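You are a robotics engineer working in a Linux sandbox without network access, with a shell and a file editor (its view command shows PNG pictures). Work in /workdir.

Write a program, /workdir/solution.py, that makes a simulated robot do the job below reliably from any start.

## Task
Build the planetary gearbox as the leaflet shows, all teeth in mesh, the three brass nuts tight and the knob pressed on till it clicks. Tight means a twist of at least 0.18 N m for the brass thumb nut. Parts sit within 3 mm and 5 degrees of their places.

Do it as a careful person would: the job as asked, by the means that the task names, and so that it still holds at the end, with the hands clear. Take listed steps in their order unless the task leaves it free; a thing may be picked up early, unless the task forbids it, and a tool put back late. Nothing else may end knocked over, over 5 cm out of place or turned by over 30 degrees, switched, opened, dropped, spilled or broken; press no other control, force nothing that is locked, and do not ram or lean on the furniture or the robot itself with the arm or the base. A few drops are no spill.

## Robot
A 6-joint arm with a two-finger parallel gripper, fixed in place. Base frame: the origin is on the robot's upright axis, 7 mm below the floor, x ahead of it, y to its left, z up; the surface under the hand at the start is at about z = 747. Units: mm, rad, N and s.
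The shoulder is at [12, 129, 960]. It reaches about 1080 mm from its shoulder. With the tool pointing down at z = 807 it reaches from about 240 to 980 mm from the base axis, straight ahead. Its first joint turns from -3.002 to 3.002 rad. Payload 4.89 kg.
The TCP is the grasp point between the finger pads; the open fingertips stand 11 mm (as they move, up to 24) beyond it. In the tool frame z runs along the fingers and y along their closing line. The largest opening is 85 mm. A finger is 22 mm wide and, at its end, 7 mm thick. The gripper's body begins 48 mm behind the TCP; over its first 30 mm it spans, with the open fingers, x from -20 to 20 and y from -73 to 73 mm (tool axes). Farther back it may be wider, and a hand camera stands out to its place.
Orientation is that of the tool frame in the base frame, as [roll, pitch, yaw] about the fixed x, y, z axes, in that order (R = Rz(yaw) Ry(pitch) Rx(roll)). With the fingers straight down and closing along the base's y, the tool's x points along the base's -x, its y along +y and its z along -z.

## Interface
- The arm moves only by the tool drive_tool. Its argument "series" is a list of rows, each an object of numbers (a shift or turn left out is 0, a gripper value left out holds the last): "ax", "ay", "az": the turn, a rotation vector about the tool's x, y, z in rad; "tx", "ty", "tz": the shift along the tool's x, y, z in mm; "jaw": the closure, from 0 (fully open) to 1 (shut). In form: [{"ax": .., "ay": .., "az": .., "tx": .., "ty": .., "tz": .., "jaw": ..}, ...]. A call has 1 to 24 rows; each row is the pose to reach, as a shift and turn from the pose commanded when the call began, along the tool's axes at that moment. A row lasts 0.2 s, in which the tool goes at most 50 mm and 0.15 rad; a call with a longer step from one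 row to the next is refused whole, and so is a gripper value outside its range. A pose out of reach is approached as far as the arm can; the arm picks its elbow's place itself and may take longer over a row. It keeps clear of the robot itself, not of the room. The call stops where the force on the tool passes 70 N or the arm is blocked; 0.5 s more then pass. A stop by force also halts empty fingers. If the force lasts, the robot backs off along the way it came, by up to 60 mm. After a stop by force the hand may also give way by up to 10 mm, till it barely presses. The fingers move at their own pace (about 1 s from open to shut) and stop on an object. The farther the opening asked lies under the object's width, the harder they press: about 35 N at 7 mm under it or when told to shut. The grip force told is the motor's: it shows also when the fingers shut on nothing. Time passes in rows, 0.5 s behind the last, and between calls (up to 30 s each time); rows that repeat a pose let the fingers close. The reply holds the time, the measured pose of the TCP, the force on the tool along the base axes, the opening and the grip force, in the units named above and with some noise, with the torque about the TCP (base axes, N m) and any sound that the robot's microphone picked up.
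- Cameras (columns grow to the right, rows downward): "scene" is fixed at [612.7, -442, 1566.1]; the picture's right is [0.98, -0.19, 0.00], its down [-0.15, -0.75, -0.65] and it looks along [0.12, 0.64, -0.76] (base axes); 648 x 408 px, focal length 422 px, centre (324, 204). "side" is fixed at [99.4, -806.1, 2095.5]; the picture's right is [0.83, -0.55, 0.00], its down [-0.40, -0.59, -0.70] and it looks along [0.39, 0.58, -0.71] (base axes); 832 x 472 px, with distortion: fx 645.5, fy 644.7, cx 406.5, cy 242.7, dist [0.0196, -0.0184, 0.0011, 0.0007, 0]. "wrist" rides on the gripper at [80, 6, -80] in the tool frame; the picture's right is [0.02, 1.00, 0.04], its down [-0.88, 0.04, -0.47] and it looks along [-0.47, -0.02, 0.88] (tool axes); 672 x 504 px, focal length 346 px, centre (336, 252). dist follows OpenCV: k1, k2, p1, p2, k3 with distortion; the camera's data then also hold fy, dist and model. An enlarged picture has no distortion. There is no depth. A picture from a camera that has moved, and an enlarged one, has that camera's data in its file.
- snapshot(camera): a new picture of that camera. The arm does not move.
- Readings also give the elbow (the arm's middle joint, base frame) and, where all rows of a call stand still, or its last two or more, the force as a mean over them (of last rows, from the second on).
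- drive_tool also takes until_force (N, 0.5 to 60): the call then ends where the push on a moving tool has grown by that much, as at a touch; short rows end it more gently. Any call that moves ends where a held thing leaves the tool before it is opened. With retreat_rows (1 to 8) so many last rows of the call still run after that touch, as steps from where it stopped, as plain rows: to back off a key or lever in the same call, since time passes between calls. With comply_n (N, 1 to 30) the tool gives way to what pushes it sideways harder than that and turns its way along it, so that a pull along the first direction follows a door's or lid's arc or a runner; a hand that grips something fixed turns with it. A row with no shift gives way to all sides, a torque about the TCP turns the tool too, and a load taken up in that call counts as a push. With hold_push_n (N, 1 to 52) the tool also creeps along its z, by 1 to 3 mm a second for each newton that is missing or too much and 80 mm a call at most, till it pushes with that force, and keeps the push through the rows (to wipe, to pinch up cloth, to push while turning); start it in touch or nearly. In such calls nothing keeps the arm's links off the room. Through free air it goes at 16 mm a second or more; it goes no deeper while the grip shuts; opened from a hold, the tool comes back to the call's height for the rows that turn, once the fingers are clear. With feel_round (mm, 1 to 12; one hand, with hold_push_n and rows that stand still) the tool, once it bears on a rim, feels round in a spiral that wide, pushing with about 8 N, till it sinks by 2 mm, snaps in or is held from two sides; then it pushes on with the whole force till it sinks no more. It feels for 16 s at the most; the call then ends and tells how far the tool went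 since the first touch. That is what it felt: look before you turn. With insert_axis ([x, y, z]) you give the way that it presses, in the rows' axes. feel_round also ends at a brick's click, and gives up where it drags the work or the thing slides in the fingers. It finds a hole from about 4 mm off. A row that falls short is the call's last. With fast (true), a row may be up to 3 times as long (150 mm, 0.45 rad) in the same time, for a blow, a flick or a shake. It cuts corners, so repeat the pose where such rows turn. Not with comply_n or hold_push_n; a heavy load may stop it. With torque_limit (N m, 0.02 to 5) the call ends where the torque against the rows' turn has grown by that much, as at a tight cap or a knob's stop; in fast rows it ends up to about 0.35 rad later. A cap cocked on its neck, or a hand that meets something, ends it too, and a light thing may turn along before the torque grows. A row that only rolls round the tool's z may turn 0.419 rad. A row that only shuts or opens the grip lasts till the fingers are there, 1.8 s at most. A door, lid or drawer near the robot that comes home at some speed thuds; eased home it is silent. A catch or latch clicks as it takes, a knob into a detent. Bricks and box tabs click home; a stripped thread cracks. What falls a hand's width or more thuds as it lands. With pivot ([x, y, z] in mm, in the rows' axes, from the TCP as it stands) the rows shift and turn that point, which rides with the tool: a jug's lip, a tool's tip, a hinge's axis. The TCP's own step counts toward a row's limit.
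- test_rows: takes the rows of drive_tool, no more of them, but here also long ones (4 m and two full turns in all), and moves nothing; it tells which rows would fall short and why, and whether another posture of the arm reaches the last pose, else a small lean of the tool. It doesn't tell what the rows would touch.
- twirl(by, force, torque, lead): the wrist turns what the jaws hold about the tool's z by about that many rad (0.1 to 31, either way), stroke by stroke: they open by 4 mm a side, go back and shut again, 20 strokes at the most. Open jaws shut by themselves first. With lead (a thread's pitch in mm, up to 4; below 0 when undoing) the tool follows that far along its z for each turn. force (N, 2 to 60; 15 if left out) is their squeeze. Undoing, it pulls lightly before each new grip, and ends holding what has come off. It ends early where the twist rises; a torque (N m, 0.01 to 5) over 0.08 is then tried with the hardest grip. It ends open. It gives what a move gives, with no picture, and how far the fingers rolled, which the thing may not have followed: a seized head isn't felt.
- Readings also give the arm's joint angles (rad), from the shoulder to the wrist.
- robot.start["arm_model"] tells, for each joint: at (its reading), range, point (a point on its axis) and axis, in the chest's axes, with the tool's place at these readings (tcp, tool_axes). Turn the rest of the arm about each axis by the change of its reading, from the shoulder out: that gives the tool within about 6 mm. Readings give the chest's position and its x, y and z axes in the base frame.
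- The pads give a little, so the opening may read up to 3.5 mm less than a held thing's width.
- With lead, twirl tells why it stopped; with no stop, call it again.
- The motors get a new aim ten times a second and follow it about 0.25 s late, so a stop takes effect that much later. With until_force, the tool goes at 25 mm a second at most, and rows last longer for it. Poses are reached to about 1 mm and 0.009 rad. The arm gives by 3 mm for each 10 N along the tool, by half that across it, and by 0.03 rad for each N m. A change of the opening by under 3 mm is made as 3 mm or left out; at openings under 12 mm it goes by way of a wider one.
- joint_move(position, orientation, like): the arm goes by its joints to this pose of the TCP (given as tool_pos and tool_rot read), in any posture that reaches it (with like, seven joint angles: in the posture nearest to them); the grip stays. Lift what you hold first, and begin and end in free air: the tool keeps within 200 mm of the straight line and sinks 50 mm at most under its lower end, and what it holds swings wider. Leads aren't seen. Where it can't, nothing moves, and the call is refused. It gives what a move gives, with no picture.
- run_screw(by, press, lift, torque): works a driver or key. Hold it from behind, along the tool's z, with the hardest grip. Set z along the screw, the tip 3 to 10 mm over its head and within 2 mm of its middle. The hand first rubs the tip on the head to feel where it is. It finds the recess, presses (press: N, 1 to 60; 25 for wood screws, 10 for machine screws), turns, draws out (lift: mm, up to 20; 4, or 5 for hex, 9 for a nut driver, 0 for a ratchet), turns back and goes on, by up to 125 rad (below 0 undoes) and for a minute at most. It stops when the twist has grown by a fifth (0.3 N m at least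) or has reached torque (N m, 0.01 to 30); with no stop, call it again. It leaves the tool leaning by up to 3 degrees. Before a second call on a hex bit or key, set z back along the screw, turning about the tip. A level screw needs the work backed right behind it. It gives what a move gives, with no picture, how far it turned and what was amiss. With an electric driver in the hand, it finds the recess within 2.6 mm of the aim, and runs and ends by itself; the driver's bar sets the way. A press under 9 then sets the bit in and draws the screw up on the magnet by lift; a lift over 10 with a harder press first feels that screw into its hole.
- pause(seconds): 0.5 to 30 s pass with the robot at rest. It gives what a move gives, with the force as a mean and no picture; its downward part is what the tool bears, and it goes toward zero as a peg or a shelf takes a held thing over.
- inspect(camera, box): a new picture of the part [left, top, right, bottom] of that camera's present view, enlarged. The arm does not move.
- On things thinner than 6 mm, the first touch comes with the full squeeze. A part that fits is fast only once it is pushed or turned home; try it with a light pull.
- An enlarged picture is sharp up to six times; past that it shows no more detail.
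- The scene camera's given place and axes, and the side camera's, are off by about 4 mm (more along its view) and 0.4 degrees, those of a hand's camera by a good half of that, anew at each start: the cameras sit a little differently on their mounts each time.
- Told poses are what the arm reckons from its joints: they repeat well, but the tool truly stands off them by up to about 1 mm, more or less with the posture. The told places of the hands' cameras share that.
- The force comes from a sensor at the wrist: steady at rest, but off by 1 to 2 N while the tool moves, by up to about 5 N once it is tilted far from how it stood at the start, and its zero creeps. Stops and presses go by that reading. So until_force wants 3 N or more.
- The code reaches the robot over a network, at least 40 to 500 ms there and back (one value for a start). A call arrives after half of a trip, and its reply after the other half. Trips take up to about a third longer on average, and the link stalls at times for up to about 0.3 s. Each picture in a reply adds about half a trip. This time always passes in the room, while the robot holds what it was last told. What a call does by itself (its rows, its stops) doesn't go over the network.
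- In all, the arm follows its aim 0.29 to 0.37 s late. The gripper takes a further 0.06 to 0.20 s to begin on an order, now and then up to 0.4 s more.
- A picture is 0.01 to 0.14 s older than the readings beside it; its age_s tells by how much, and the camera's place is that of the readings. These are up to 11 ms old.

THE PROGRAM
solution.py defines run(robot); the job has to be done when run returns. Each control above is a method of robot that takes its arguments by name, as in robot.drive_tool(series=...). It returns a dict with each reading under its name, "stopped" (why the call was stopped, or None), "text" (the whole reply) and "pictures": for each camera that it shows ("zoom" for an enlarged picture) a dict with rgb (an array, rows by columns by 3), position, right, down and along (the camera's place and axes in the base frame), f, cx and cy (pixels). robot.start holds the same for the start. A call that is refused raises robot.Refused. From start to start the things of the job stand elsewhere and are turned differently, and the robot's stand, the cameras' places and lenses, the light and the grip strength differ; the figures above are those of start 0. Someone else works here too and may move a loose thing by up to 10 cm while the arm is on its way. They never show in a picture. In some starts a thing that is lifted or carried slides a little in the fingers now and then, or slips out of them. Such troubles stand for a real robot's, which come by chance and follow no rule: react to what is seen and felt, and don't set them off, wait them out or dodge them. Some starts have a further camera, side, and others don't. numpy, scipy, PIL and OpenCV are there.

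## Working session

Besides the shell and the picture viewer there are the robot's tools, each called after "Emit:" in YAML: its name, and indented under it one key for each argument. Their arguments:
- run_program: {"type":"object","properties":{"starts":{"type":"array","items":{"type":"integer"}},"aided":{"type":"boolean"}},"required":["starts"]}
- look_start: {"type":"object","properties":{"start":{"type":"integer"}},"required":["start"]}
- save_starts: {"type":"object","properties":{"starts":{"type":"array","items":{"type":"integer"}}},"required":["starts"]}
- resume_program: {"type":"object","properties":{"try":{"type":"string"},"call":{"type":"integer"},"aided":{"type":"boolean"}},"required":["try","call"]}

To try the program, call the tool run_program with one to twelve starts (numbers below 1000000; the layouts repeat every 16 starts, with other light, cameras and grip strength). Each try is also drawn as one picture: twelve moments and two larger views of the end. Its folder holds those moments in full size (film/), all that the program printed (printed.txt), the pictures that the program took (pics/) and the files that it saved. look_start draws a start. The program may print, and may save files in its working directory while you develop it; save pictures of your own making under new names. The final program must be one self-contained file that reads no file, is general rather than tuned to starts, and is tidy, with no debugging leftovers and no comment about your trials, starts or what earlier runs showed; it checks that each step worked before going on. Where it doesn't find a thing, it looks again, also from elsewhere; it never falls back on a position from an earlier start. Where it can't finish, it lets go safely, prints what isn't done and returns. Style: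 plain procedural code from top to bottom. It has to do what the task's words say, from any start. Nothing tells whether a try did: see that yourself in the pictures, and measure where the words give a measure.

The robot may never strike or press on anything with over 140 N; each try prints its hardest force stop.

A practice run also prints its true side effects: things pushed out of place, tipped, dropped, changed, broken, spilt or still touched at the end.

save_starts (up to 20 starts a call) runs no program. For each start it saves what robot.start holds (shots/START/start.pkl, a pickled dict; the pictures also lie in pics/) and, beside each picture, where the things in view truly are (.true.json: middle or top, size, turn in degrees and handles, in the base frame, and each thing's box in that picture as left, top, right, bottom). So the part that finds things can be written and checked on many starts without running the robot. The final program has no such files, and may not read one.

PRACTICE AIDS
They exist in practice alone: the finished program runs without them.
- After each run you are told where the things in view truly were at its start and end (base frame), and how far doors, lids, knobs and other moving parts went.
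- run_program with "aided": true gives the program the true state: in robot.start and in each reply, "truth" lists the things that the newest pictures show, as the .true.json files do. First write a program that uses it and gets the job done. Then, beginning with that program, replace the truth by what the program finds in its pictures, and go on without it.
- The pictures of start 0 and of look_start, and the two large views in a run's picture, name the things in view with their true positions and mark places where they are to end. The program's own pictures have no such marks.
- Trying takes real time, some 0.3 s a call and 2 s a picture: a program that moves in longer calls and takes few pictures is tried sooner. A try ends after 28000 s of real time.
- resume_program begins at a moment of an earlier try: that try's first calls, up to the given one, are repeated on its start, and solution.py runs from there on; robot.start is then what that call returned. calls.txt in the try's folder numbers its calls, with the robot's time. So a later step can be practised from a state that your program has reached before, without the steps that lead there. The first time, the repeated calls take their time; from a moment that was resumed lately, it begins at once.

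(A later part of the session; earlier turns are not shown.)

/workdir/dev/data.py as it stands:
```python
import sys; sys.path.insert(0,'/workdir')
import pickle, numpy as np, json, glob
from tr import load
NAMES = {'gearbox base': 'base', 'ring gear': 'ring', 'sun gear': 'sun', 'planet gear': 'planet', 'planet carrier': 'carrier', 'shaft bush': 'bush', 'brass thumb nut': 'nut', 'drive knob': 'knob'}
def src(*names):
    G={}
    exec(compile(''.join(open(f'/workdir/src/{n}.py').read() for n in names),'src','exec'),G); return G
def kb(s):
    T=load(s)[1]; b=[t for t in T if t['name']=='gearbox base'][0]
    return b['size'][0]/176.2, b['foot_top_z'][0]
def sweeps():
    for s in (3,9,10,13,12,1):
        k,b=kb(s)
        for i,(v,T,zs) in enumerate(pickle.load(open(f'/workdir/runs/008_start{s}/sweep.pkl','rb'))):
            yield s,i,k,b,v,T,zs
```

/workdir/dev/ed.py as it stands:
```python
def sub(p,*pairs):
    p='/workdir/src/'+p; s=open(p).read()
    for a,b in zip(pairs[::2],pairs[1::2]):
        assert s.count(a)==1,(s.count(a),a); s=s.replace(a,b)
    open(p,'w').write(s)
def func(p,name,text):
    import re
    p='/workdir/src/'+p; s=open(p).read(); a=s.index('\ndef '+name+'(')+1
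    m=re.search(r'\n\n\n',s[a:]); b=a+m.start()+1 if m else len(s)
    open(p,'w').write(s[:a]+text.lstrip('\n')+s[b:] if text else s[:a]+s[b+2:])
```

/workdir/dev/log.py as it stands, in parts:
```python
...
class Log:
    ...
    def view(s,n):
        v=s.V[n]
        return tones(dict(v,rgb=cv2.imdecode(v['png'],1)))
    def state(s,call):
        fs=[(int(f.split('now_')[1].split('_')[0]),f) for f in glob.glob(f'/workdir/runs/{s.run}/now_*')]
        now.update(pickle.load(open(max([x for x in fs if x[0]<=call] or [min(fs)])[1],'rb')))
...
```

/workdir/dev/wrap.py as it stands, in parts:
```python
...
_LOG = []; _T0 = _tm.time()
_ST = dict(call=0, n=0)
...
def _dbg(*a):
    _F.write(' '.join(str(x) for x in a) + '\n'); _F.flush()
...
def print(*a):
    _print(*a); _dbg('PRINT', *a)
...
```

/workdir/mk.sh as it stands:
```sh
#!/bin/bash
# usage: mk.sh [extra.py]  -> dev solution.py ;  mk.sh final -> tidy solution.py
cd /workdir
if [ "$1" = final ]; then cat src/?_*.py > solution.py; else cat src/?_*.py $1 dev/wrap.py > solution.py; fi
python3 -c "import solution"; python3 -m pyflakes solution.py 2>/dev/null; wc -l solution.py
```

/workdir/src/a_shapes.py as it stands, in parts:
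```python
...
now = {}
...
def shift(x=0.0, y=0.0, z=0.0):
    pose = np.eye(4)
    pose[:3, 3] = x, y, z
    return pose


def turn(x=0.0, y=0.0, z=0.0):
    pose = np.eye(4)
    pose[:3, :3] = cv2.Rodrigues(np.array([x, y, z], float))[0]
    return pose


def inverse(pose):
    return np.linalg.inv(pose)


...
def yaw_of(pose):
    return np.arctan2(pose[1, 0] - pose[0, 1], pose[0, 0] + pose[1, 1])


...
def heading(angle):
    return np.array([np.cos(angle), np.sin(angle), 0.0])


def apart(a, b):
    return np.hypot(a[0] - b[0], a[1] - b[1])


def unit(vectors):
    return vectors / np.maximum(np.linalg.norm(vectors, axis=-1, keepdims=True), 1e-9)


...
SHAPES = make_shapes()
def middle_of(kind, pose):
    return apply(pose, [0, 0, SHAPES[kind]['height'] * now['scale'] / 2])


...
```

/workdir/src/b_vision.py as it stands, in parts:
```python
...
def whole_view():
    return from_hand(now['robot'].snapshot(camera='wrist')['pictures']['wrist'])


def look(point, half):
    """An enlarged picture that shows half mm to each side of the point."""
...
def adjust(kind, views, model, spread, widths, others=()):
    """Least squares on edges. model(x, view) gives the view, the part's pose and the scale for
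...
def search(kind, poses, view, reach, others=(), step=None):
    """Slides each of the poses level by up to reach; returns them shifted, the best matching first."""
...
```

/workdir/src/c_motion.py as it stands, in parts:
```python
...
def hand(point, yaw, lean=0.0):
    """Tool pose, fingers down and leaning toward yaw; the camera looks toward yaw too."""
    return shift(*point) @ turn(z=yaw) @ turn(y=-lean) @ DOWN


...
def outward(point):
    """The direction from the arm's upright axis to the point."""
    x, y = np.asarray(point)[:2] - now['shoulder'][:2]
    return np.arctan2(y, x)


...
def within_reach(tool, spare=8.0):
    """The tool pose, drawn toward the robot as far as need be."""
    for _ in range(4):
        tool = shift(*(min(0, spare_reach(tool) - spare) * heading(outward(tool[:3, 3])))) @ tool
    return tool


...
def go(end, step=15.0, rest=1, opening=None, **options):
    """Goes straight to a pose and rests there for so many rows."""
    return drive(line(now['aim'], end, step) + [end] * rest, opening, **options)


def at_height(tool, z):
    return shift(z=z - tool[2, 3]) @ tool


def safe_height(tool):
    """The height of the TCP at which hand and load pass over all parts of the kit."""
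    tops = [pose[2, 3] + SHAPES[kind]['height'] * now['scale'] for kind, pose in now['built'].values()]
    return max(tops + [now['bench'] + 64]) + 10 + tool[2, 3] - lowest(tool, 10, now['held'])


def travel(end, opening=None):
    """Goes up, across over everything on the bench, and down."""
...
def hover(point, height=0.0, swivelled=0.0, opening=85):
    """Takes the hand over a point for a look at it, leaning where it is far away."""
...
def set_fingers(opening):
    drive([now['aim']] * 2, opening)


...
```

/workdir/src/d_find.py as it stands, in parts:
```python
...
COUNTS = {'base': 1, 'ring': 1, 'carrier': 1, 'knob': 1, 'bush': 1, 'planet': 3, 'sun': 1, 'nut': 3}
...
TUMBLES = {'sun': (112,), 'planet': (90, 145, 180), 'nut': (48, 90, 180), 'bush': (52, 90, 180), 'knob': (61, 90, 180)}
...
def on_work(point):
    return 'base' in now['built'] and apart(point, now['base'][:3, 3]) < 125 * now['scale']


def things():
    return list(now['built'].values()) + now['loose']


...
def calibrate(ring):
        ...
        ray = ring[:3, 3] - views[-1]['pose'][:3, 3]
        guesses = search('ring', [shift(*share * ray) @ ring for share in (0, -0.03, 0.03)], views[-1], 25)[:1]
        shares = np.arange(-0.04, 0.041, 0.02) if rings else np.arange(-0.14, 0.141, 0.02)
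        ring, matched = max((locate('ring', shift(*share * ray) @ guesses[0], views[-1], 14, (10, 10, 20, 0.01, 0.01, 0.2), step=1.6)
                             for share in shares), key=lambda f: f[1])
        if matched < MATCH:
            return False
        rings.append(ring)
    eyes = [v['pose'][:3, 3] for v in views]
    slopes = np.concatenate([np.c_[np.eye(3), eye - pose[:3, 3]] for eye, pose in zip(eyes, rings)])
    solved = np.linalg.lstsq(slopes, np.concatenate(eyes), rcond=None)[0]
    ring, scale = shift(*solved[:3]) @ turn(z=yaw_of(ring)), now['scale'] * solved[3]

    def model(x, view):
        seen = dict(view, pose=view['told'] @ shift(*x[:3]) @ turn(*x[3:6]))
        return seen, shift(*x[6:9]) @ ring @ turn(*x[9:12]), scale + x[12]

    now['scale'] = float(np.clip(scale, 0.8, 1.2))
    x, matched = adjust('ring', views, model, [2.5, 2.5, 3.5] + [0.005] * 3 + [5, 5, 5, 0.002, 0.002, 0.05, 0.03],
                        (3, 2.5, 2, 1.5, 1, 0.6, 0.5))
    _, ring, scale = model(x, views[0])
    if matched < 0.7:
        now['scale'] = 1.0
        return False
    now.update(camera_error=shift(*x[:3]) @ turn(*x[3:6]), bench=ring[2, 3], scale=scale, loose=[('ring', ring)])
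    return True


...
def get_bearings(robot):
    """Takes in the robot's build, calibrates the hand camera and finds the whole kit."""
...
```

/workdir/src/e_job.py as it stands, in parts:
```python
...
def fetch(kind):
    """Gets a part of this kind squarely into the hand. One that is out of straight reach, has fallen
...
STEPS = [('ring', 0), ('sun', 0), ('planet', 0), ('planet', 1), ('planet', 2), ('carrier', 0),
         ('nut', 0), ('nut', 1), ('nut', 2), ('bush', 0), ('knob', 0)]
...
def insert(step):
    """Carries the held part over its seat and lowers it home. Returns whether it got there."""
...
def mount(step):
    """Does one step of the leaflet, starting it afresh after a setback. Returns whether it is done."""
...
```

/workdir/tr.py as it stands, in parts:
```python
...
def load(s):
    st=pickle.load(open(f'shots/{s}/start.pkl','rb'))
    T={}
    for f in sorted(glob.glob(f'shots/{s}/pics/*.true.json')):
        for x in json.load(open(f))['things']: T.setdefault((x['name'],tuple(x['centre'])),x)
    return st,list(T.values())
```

View /workdir/tmp/m.png

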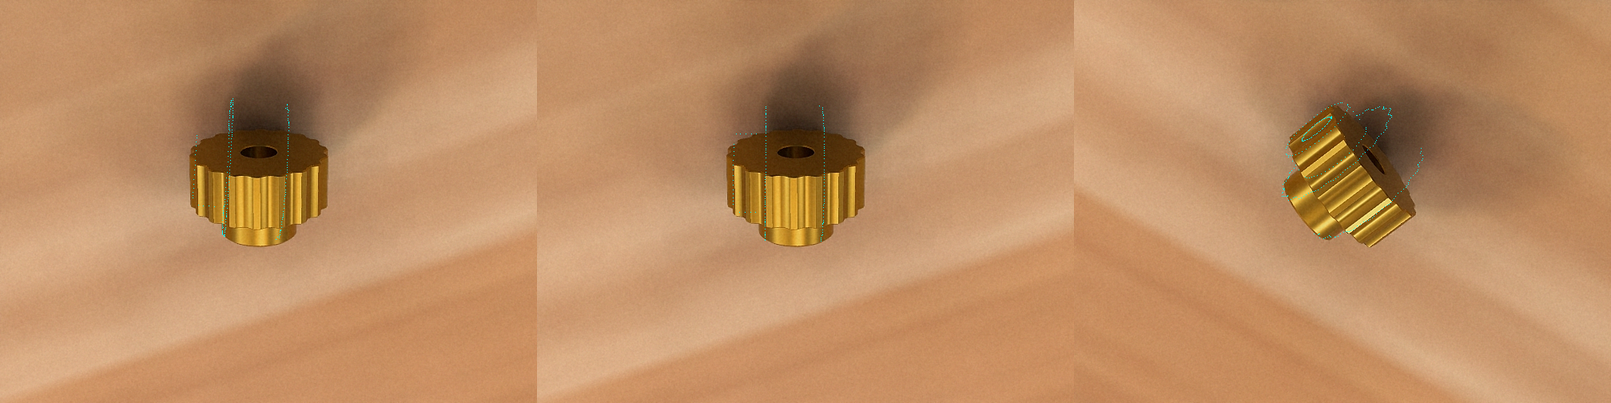

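```bash
cd /workdir && python3 - <<'EOF'
import sys; sys.path.insert(0,'dev')
from ed import *
sub('d_find.py',
"""    eyes = [v['pose'][:3, 3] for v in views]
    slopes = np.concatenate([np.c_[np.eye(3), eye - pose[:3, 3]] for eye, pose in zip(eyes, rings)])
    solved = np.linalg.lstsq(slopes, np.concatenate(eyes), rcond=None)[0]
    ring, scale = shift(*solved[:3]) @ turn(z=yaw_of(ring)), now['scale'] * solved[3]

    def model(x, view):
        seen = dict(view, pose=view['told'] @ shift(*x[:3]) @ turn(*x[3:6]))
        return seen, shift(*x[6:9]) @ ring @ turn(*x[9:12]), scale + x[12]

    now['scale'] = float(np.clip(scale, 0.8, 1.2))
    x, matched = adjust('ring', views, model, [2.5, 2.5, 3.5] + [0.005] * 3 + [5, 5, 5, 0.002, 0.002, 0.05, 0.03],
                        (3, 2.5, 2, 1.5, 1, 0.6, 0.5))
    _, ring, scale = model(x, views[0])
    if matched < 0.7:
        now['scale'] = 1.0
        return False
    now.update(camera_error=shift(*x[:3]) @ turn(*x[3:6]), bench=ring[2, 3], scale=scale, loose=[('ring', ring)])
    return True
""",
"""    return reconcile(views, rings)


def reconcile(views, rings):
    \"\"\"Finds the camera error and the scale at which the rings measured in these views coincide.\"\"\"
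    cameras = [view['told'] for view in views]
    slopes = [np.c_[-camera[:3, :3], np.eye(3), (camera - ring)[:3, 3]] for camera, ring in zip(cameras, rings)]
    rough = np.linalg.lstsq(np.concatenate(slopes + [0.1 * np.eye(3, 7)]),
                            np.concatenate([camera[:3, 3] for camera in cameras] + [np.zeros(3)]), rcond=None)[0]

    def model(x, view):
        seen = dict(view, pose=view['told'] @ shift(*x[:3] + rough[:3] * [1, 1, 0]) @ turn(*x[3:6]))
        return seen, shift(*x[6:9] + rough[3:6]) @ turn(z=yaw_of(rings[0])) @ turn(*x[9:12]), x[12] + rough[6]

    now['scale'] = float(np.clip(rough[6], 0.8, 1.2))
    x, matched = adjust('ring', views, model, [2.5, 2.5, 3.5] + [0.005] * 3 + [5, 5, 5, 0.002, 0.002, 0.05, 0.03],
                        (3, 2.5, 2, 1.5, 1, 0.6, 0.5))
    seen, ring, scale = model(x, views[0])
    if matched < 0.7:
        now['scale'] = 1.0
        return False
    now.update(camera_error=inverse(seen['told']) @ seen['pose'], bench=ring[2, 3], scale=scale, loose=[('ring', ring)])
    return True
""")
EOF
cat > tmp/cal.py <<'EOF'
import sys; sys.path.insert(0,'dev')
from log import *
import os
for d in sorted(glob.glob('runs/011_*')):
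    L=Log(os.path.basename(d)); best={}
    for e in L.L:
        if e[0]=='fit' and e[10]=='calibrate':
            n=e[3][0]
            if n not in best or e[8]>best[n][1]: best[n]=(e[7],e[8])
    ns=sorted(best)[:4]; L.state(0); old=(now['scale'],now['bench'],now['camera_error'][:3,3].copy())
    now['scale']=1.0
    r=reconcile([L.view(n) for n in ns],[best[n][0] for n in ns])
    print(d[-2:],r,round(now['scale'],4),round(now['bench'],2),now['camera_error'][:3,3],'old',round(old[0],4),round(old[1],2),old[2])
EOF
python3 tmp/cal.py; grep -h 'fit.*check_hold' runs/01*/trace.txt | python3 -c "
import sys,re
n=0
for l in sys.stdin:
    d=eval(re.search(r' d (\[.*?\])',l)[1]); m=float(l.split('m=')[1]); n+=1
    if (max(map(abs,d))>0.7 and m>.5) or .5<m<.7: print(l[:150].strip())
print(n)"
```

```text
49 True 1.065 746.85 [-0.18 -0.32  0.16] old 1.065 746.85 [-0.18 -0.32  0.16]
50 True 0.9432 745.94 [ 1.63 -0.91  0.24] old 0.9431 745.94 [ 1.62 -0.91  0.26]
51 True 0.9194 739.41 [-2.99 -1.66 -0.61] old 0.9194 739.42 [-2.97 -1.65 -0.63]
52 True 0.9508 741.15 [-0.13 -1.49 -4.85] old 0.9506 741.15 [-0.12 -1.48 -4.82]
53 True 1.0195 747.59 [ 0.59 -3.48  4.17] old 1.0194 747.59 [ 0.59 -3.45  4.18]
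54 True 1.0557 732.43 [ 0.66 -2.82 -1.23] old 1.0555 732.44 [ 0.6  -2.8  -1.19]
55 True 0.9653 736.55 [-0.76 -3.82  5.71] old 0.965 736.56 [-0.75 -3.78  5.76]
57 True 0.9586 732.12 [ 1.54 -0.06  3.58] old 0.9587 732.12 [ 1.52 -0.06  3.56]
58 True 1.031 737.15 [-1.06 -2.37 -0.45] old 1.0306 737.16 [-1.08 -2.35 -0.38]
59 True 1.0364 730.23 [ 2.85 -4.26 -2.07] old 1.0358 730.26 [ 2.76 -4.22 -1.96]
62 True 1.0126 737.45 [-3.34 -0.49 -0.5 ] old 1.0 742.0 [0. 0. 0.]
63 True 0.927 738.54 [ 0.64 -2.64  2.33] old 0.9269 738.55 [ 0.64 -2.62  2.35]
fit[103] ring check_hold [58] [716.76, 368.27, 766.33] yaw -2.74 tilt [0.07, 0.07] d [0.4, -0.72, 0.2] m=0.92
fit[163] planet check_hold [121] [900.36, 480.65, 766.62] yaw -1.18 tilt [0.09, 0.16] d [0.26, -0.8, -0.15] m=0.85
fit[223] carrier check_hold [202] [903.55, 38.21, 766.62] yaw 14.65 tilt [-0.24, -0.15] d [0.19, -1.04, -0.47] m=0.88
fit[259] nut check_hold [266] [807.51, 210.21, 821.82] yaw 29.55 tilt [2.02, 0.14] d [-3.53, -1.27, 4.2] m=0.74
fit[260] nut check_hold [266] [807.57, 210.23, 821.75] yaw 29.56 tilt [1.97, 0.18] d [-6.94, -2.66, 8.13] m=0.74
fit[261] nut check_hold [266] [807.44, 210.18, 821.9] yaw 29.51 tilt [2.06, 0.2] d [1.18, 0.26, 1.94] m=0.74
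fit[262] nut check_hold [266] [807.49, 210.21, 821.84] yaw 29.60 tilt [2.02, 0.1] d [-3.81, -1.1, 2.15] m=0.74
fit[272] nut check_hold [290] [775.77, 580.03, 765.87] yaw 0.77 tilt [0.22, 0.1] d [1.35, -0.67, -0.56] m=0.72
fit[274] nut check_hold [290] [775.62, 580.05, 765.84] yaw 1.10 tilt [1.16, 0.04] d [-2.31, -2.42, 3.41] m=0.78
fit[275] nut check_hold [290] [775.68, 580.12, 765.75] yaw 1.07 tilt [1.06, -0.05] d [-4.71, -5.17, 7.32] m=0.79
fit[276] nut check_hold [290] [775.59, 580.02, 765.87] yaw 1.11 tilt [1.21, 0.08] d [0.95, 0.91, 1.75] m=0.77
fit[277] nut check_hold [290] [775.62, 580.05, 765.85] yaw 1.08 tilt [1.16, 0.04] d [-3.07, -2.53, 0.68] m=0.79
fit[278] nut check_hold [290] [775.58, 579.98, 765.9] yaw 1.09 tilt [1.25, 0.18] d [3.21, 3.57, 1.54] m=0.77
fit[279] nut check_hold [290] [781.84, 587.55, 768.98] yaw 0.34 tilt [-21.75, -27.01] d [-1.64, -0.57, 2.33] m=0.53
fit[291] bush check_hold [321] [718.64, -134.77, 767.09] yaw 0.94 tilt [-0.05, -0.0] d [0.26, -0.78, -0.38] m=0.85
fit[134] ring check_hold [70] [804.6, 324.13, 766.64] yaw 2.09 tilt [0.22, -0.3] d [0.51, -1.07, 0.18] m=0.95
fit[164] planet check_hold [110] [497.07, -26.22, 767.55] yaw -8.37 tilt [0.16, -0.25] d [0.06, -1.66, 0.12] m=0.90
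fit[200] planet check_hold [153] [856.71, -260.83, 766.38] yaw 6.42 tilt [0.17, -0.35] d [-0.59, -1.42, 0.27] m=0.92
fit[222] carrier check_hold [183] [786.51, -109.83, 766.78] yaw -46.83 tilt [-0.12, -0.26] d [-0.77, -0.44, 0.0] m=0.96
fit[226] carrier check_hold [186] [770.31, 108.02, 822.06] yaw 8.93 tilt [-0.09, 0.43] d [0.04, 0.09, 0.8] m=0.93
fit[234] nut check_hold [204] [645.66, 94.13, 766.52] yaw -0.41 tilt [0.56, -0.16] d [-0.31, -0.06, 0.47] m=0.65
fit[235] nut check_hold [204] [645.04, 93.98, 767.13] yaw -0.50 tilt [1.65, 0.32] d [-1.28, -0.21, 1.08] m=0.64
fit[236] nut check_hold [204] [645.12, 94.09, 767.03] yaw -0.29 tilt [1.67, -0.26] d [-4.37, -0.8, 4.98] m=0.63
fit[237] nut check_hold [204] [645.2, 94.12, 766.93] yaw -0.26 tilt [1.64, -0.37] d [-7.45, -1.45, 8.88] m=0.65
fit[238] nut check_hold [204] [645.07, 94.06, 767.09] yaw -0.33 tilt [1.7, -0.13] d [0.66, 0.36, 2.77] m=0.61
fit[239] nut check_hold [204] [645.08, 93.99, 767.09] yaw -0.54 tilt [1.61, 0.34] d [-4.25, -1.05, 2.92] m=0.63
fit[245] nut check_hold [207] [808.81, 111.88, 822.41] yaw 8.32 tilt [0.41, 0.39] d [-0.36, -0.74, 0.28] m=0.65
fit[247] nut check_hold [207] [808.58, 111.61, 822.67] yaw 7.92 tilt [0.65, 1.51] d [-3.78, -1.69, 4.54] m=0.84
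fit[248] nut check_hold [207] [808.59, 111.73, 822.56] yaw 8.14 tilt [1.03, 0.96] d [-7.67, -2.26, 8.43] m=0.76
fit[249] nut check_hold [207] [808.53, 111.61, 822.71] yaw 7.97 tilt [0.72, 1.48] d [1.12, 0.44, 2.29] m=0.84
fit[250] nut check_hold [207] [808.56, 111.61, 822.69] yaw 7.92 tilt [0.65, 1.51] d [-3.82, -1.77, 2.47] m=0.83
fit[256] nut check_hold [217] [810.4, 115.25, 800.27] yaw 8.72 tilt [-0.08, -0.05] d [0.97, 0.53, 0.28] m=0.85
fit[260] nut check_hold [228] [807.18, 115.28, 806.69] yaw 9.60 tilt [1.67, 0.54] d [-0.98, 0.1, -0.68] m=0.69
fit[262] nut check_hold [228] [807.17, 115.25, 806.67] yaw 9.53 tilt [1.73, 0.7] d [-2.77, -1.4, 3.3] m=0.70
fit[263] nut check_hold [228] [807.23, 115.27, 806.61] yaw 9.52 tilt [1.7, 0.7] d [-5.91, -2.85, 7.23] m=0.70
fit[264] nut check_hold [228] [807.08, 115.23, 806.78] yaw 9.57 tilt [1.83, 0.62] d [1.91, 0.75, 1.17] m=0.70
fit[265] nut check_hold [228] [807.13, 115.25, 806.73] yaw 9.57 tilt [1.78, 0.62] d [-4.42, -2.11, 1.25] m=0.70
fit[202] carrier check_hold [191] [599.66, 8.81, 765.81] yaw 52.84 tilt [-0.1, -0.0] d [0.23, -0.73, 0.06] m=0.96
fit[214] nut check_hold [213] [732.02, -9.14, 766.94] yaw -8.29 tilt [0.9, -0.06] d [-0.37, 0.81, 0.15] m=0.72
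fit[215] nut check_hold [213] [731.66, -9.14, 767.22] yaw -8.38 tilt [1.72, 0.0] d [-0.73, 0.11, 0.43] m=0.80
fit[216] nut check_hold [213] [731.7, -9.13, 767.16] yaw -8.37 tilt [1.69, -0.03] d [-4.18, 0.49, 4.37] m=0.80
fit[217] nut check_hold [213] [731.76, -9.12, 767.1] yaw -8.33 tilt [1.65, -0.09] d [-7.62, 0.18, 8.3] m=0.80
fit[218] nut check_hold [213] [731.67, -9.13, 767.2] yaw -8.38 tilt [1.72, -0.0] d [1.02, -0.17, 2.03] m=0.80
fit[219] nut check_hold [213] [731.69, -9.14, 767.19] yaw -8.38 tilt [1.69, 0.0] d [-4.23, 0.42, 2.35] m=0.79
fit[233] nut check_hold [244] [533.34, 124.28, 766.84] yaw -10.31 tilt [0.46, -0.05] d [-0.58, 1.13, 0.05] m=0.70
fit[234] nut check_hold [244] [532.81, 124.05, 767.34] yaw -10.52 tilt [1.49, 0.55] d [-0.77, -0.16, 0.55] m=0.63
fit[235] nut check_hold [244] [532.88, 124.13, 767.24] yaw -10.40 tilt [1.51, 0.3] d [-4.2, -1.83, 4.45] m=0.65
fit[236] nut check_hold [244] [532.99, 124.25, 767.09] yaw -10.23 tilt [1.51, -0.23] d [-7.26, -2.76, 8.3] m=0.70
fit[237] nut check_hold [244] [532.83, 124.12, 767.28] yaw -10.42 tilt [1.58, 0.25] d [1.06, 0.19, 2.36] m=0.68
fit[238] nut check_hold [244] [532.87, 124.15, 767.24] yaw -10.32 tilt [1.56, 0.03] d [-3.9, -1.38, 2.2] m=0.70
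fit[239] nut check_hold [244] [532.82, 124.1, 767.31] yaw -10.43 tilt [1.59, 0.28] d [4.96, 1.64, 1.68] m=0.69
fit[244] nut check_hold [247] [664.74, 136.34, 821.15] yaw -18.13 tilt [0.85, 0.35] d [-0.54, -0.27, -1.6] m=0.65
fit[245] nut check_hold [247] [664.76, 136.26, 821.12] yaw -18.34 tilt [0.83, 0.84] d [1.23, 0.34, -1.63] m=0.69
fit[246] nut check_hold [247] [664.81, 136.28, 821.06] yaw -18.36 tilt [0.79, 0.83] d [-2.27, -0.69, 2.31] m=0.69
fit[247] nut check_hold [247] [664.88, 136.29, 821.0] yaw -18.39 tilt [0.73, 0.86] d [-5.77, -1.73, 6.25] m=0.71
fit[248] nut check_hold [247] [664.78, 136.27, 821.1] yaw -18.34 tilt [0.83, 0.82] d [2.37, 0.44, 0.2] m=0.68
fit[249] nut check_hold [247] [664.8, 136.27, 821.08] yaw -18.36 tilt [0.79, 0.84] d [-2.7, -0.43, 0.1] m=0.69
fit[283] knob check_hold [322] [968.86, 359.92, 766.27] yaw -3.67 tilt [0.0, -0.1] d [0.38, -1.47, 0.03] m=0.91
fit[146] planet check_hold [139] [806.74, 242.5, 761.78] yaw 3.24 tilt [0.05, 0.02] d [0.37, -0.79, -0.0] m=0.91
fit[164] planet check_hold [163] [1038.78, 313.02, 761.43] yaw -10.71 tilt [-0.09, 0.22] d [0.27, 0.83, 0.1] m=0.93
fit[188] planet check_hold [201] [702.08, 464.84, 761.52] yaw 8.53 tilt [-0.17, 0.05] d [1.75, 0.04, 0.08] m=0.95
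fit[133] ring check_hold [72] [812.9, 224.77, 817.6] yaw 0.38 tilt [0.51, -0.1] d [2.9, -3.94, -3.05] m=0.82
fit[134] ring check_hold [72] [812.88, 224.51, 816.88] yaw 0.20 tilt [0.98, 0.31] d [-0.5, -4.19, 0.24] m=0.86
fit[130] planet check_hold [97] [652.75, 384.35, 766.14] yaw -10.71 tilt [0.14, 0.09] d [0.28, 0.78, 0.03] m=0.84
fit[170] planet check_hold [145] [756.28, 71.95, 820.01] yaw 92.83 tilt [0.14, -0.2] d [-0.18, -0.19, -0.01] m=0.59
fit[172] planet check_hold [145] [756.46, 72.33, 819.38] yaw 96.04 tilt [0.12, -0.2] d [-1.4, -1.93, 3.36] m=0.87
fit[173] planet check_hold [145] [756.53, 72.48, 819.07] yaw 96.04 tilt [0.16, -0.09] d [-2.37, -4.26, 7.04] m=0.85
fit[174] planet check_hold [145] [756.43, 72.27, 819.5] yaw 96.02 tilt [0.08, -0.19] d [1.67, 3.1, 1.06] m=0.87
fit[175] planet check_hold [145] [756.42, 72.29, 819.52] yaw 96.06 tilt [0.12, -0.29] d [-2.44, -3.55, 1.22] m=0.87
fit[174] planet check_hold [110] [486.69, 105.93, 767.82] yaw 2.67 tilt [0.0, 0.01] d [0.71, -0.31, -0.02] m=0.86
fit[191] nut check_hold [187] [804.54, 280.96, 756.75] yaw 0.51 tilt [0.05, -0.02] d [-0.12, -0.79, -0.01] m=0.78
fit[221] nut check_hold [242] [709.67, 44.57, 811.69] yaw 35.55 tilt [1.26, 0.21] d [-2.87, -0.38, 3.22] m=0.85
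fit[223] nut check_hold [242] [709.26, 44.55, 812.26] yaw 35.63 tilt [1.42, 0.24] d [1.57, 0.17, 1.48] m=0.79
fit[224] nut check_hold [242] [709.47, 44.55, 812.09] yaw 35.39 tilt [0.98, 0.23] d [-3.05, -0.26, 1.5] m=0.79
fit[185] planet check_hold [128] [753.77, 507.48, 749.76] yaw -4.52 tilt [-0.02, 0.12] d [0.79, 0.27, -0.01] m=0.93
fit[199] carrier check_hold [181] [771.48, 63.36, 810.41] yaw 45.75 tilt [0.01, -0.07] d [-0.71, -0.94, -0.13] m=0.53
fit[200] carrier check_hold [181] [772.35, 64.34, 808.52] yaw 45.97 tilt [-2.62, -2.82] d [0.72, 1.16, -2.02] m=0.84
fit[201] carrier check_hold [181] [772.35, 64.34, 808.5] yaw 45.97 tilt [-2.59, -2.8] d [-0.36, 0.06, 1.97] m=0.84
fit[202] carrier check_hold [181] [772.35, 64.34, 808.41] yaw 45.95 tilt [-2.41, -2.58] d [-1.46, -1.04, 5.88] m=0.82
fit[203] carrier check_hold [181] [772.33, 64.33, 808.45] yaw 45.96 tilt [-2.45, -2.59] d [3.35, 3.83, -5.81] m=0.83
fit[204] carrier check_hold [181] [772.35, 64.35, 808.51] yaw 45.98 tilt [-2.63, -2.83] d [-2.11, -2.86, 5.47] m=0.84
404
```

```bash
cd /workdir && cat tr.py | head -20; python3 - <<'EOF'
import sys; sys.path.insert(0,'dev')
from data import *
T=load(3)[1]; print([t for t in T if t['name']=='brass thumb nut'][0])
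bases={s:[round(v) for v in [t for t in load(s)[1] if t['name']=='gearbox base'][0]['middle'][:2]] for s in range(16)}
print(bases)
open('dev/bases.txt','w').write(repr(bases))
EOF
```

```text
import json,glob,pickle,numpy as np
OURS=('gearbox base','ring gear','sun gear','planet gear','planet carrier','shaft bush','brass thumb nut','drive knob')
def load(s):
    st=pickle.load(open(f'shots/{s}/start.pkl','rb'))
    T={}
    for f in sorted(glob.glob(f'shots/{s}/pics/*.true.json')):
        for x in json.load(open(f))['things']: T.setdefault((x['name'],tuple(x['centre'])),x)
    return st,list(T.values())
{'name': 'brass thumb nut', 'centre': [748.0, -238.0, 747.0], 'size': [23.0, 23.0, 15.0], 'yaw': -95.0, 'tilt': 0, 'foot_top_z': [740.0, 755.0]}Traceback (most recent call last):
  File "<stdin>", line 4, in <module>
KeyError: 'middle'
```

```bash
cd /workdir && python3 - <<'EOF'
import sys; sys.path.insert(0,'dev')
from data import *
bases={s:[round(v) for v in [t for t in load(s)[1] if t['name']=='gearbox base'][0]['centre'][:2]] for s in range(16)}
print(bases)
open('dev/collect.py','w').write('''

_BASES = %r
_NAMES = %r
def _stray(kind):
    known = [middle_of(*t) for t in things() if t[0] == kind] + _GONE
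    c = [t for t in _ST.get('truth', []) if _NAMES.get(t['name']) == kind and all(np.linalg.norm(np.array(t['centre']) - k) > 9 for k in known)]
    return c[0] if c else None
_GONE = []
def tighten(step): return True
def run(robot):
    get_bearings(robot)
    layout = min(_BASES, key=lambda s: apart(_BASES[s], now['base'][:3, 3]))
    rng = np.random.default_rng(int(now['bench'] * 1000))
    stage = {2: 0, 3: 0, 4: 1, 5: 1, 6: 3, 7: 4, 9: 5, 10: 5, 11: 6, 13: 6, 14: 6, 15: 7}[layout]
    for step in STEPS[:stage]:
        if not mount(step): return
    onwork = [STEPS[stage]] + ([] if STEPS[stage][0] in ('ring', 'carrier') else [('bush', 0), ('knob', 0)] if stage >= 6 else [('nut', 0)])
    for step in STEPS[stage:]:
        kind = step[0]
        if not fetch(kind): continue
        base = now['base'][:3, 3]
        if step in onwork:
            at = base + rng.uniform(5, 70) * heading(rng.uniform(0, 6.28))
        else:
            at = now['tool'][:3, 3] + unit(base - now['tool'][:3, 3]) * 25
        tool = shift(*(at - (now['tool'] @ now['held'][1])[:3, 3])[:2]) @ now['aim']
        if step not in onwork and kind in TUMBLES:
            tool = hand(tool[:3, 3], outward(at) + rng.uniform(-1.3, 1.3), rng.uniform(0.5, 1.1))
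        tool = within_reach(at_height(tool, safe_height(tool) + (25 if _GONE and step in onwork else 0)))
        travel(tool)
        now['held'] = None
        set_fingers(now['opening'] + 25)
        go(within_reach(at_height(now['aim'], now['bench'] + 170)))
        hover(at * [1, 1, 0] + [0, 0, now['bench']], 300); whole_view()
        t = _stray(kind)
        COUNTS[kind] -= 1
        if not t:
            _dbg('LOST', kind); continue
        point = np.array(t['centre']); wide, close = [_ST['call']], []
        for swivelled in (1.1, -1.1, 0):
            hover(base if on_work(point) else point, 150, swivelled)
            if on_work(point): wide.append(look(middle_of('base', now['base']), 80 + SHAPES[kind]['radius'])['n'])
            close.append(look(point + rng.normal(0, 3, 3), SHAPES[kind]['radius'] + 22)['n'])
        t = _stray(kind) or t
        _LOG.append(('sample', kind, wide, close, t, _pk.dumps({k: v for k, v in now.items() if k not in ('robot', 'camera')})))
        _dbg('SAMPLE', kind, on_work(point), t['centre'], t['tilt'])
        _GONE.append(np.array(t['centre']))
'''%(bases,NAMES))
EOF
./mk.sh dev/collect.py
```

```text
{0: [782, 184], 1: [812, 226], 2: [771, 107], 3: [631, 152], 4: [606, -25], 5: [676, 144], 6: [748, 210], 7: [733, 73], 8: [700, 155], 9: [811, 17], 10: [768, 119], 11: [676, 265], 12: [848, 64], 13: [733, 172], 14: [680, 28], 15: [773, 65]}
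1399 solution.py
```

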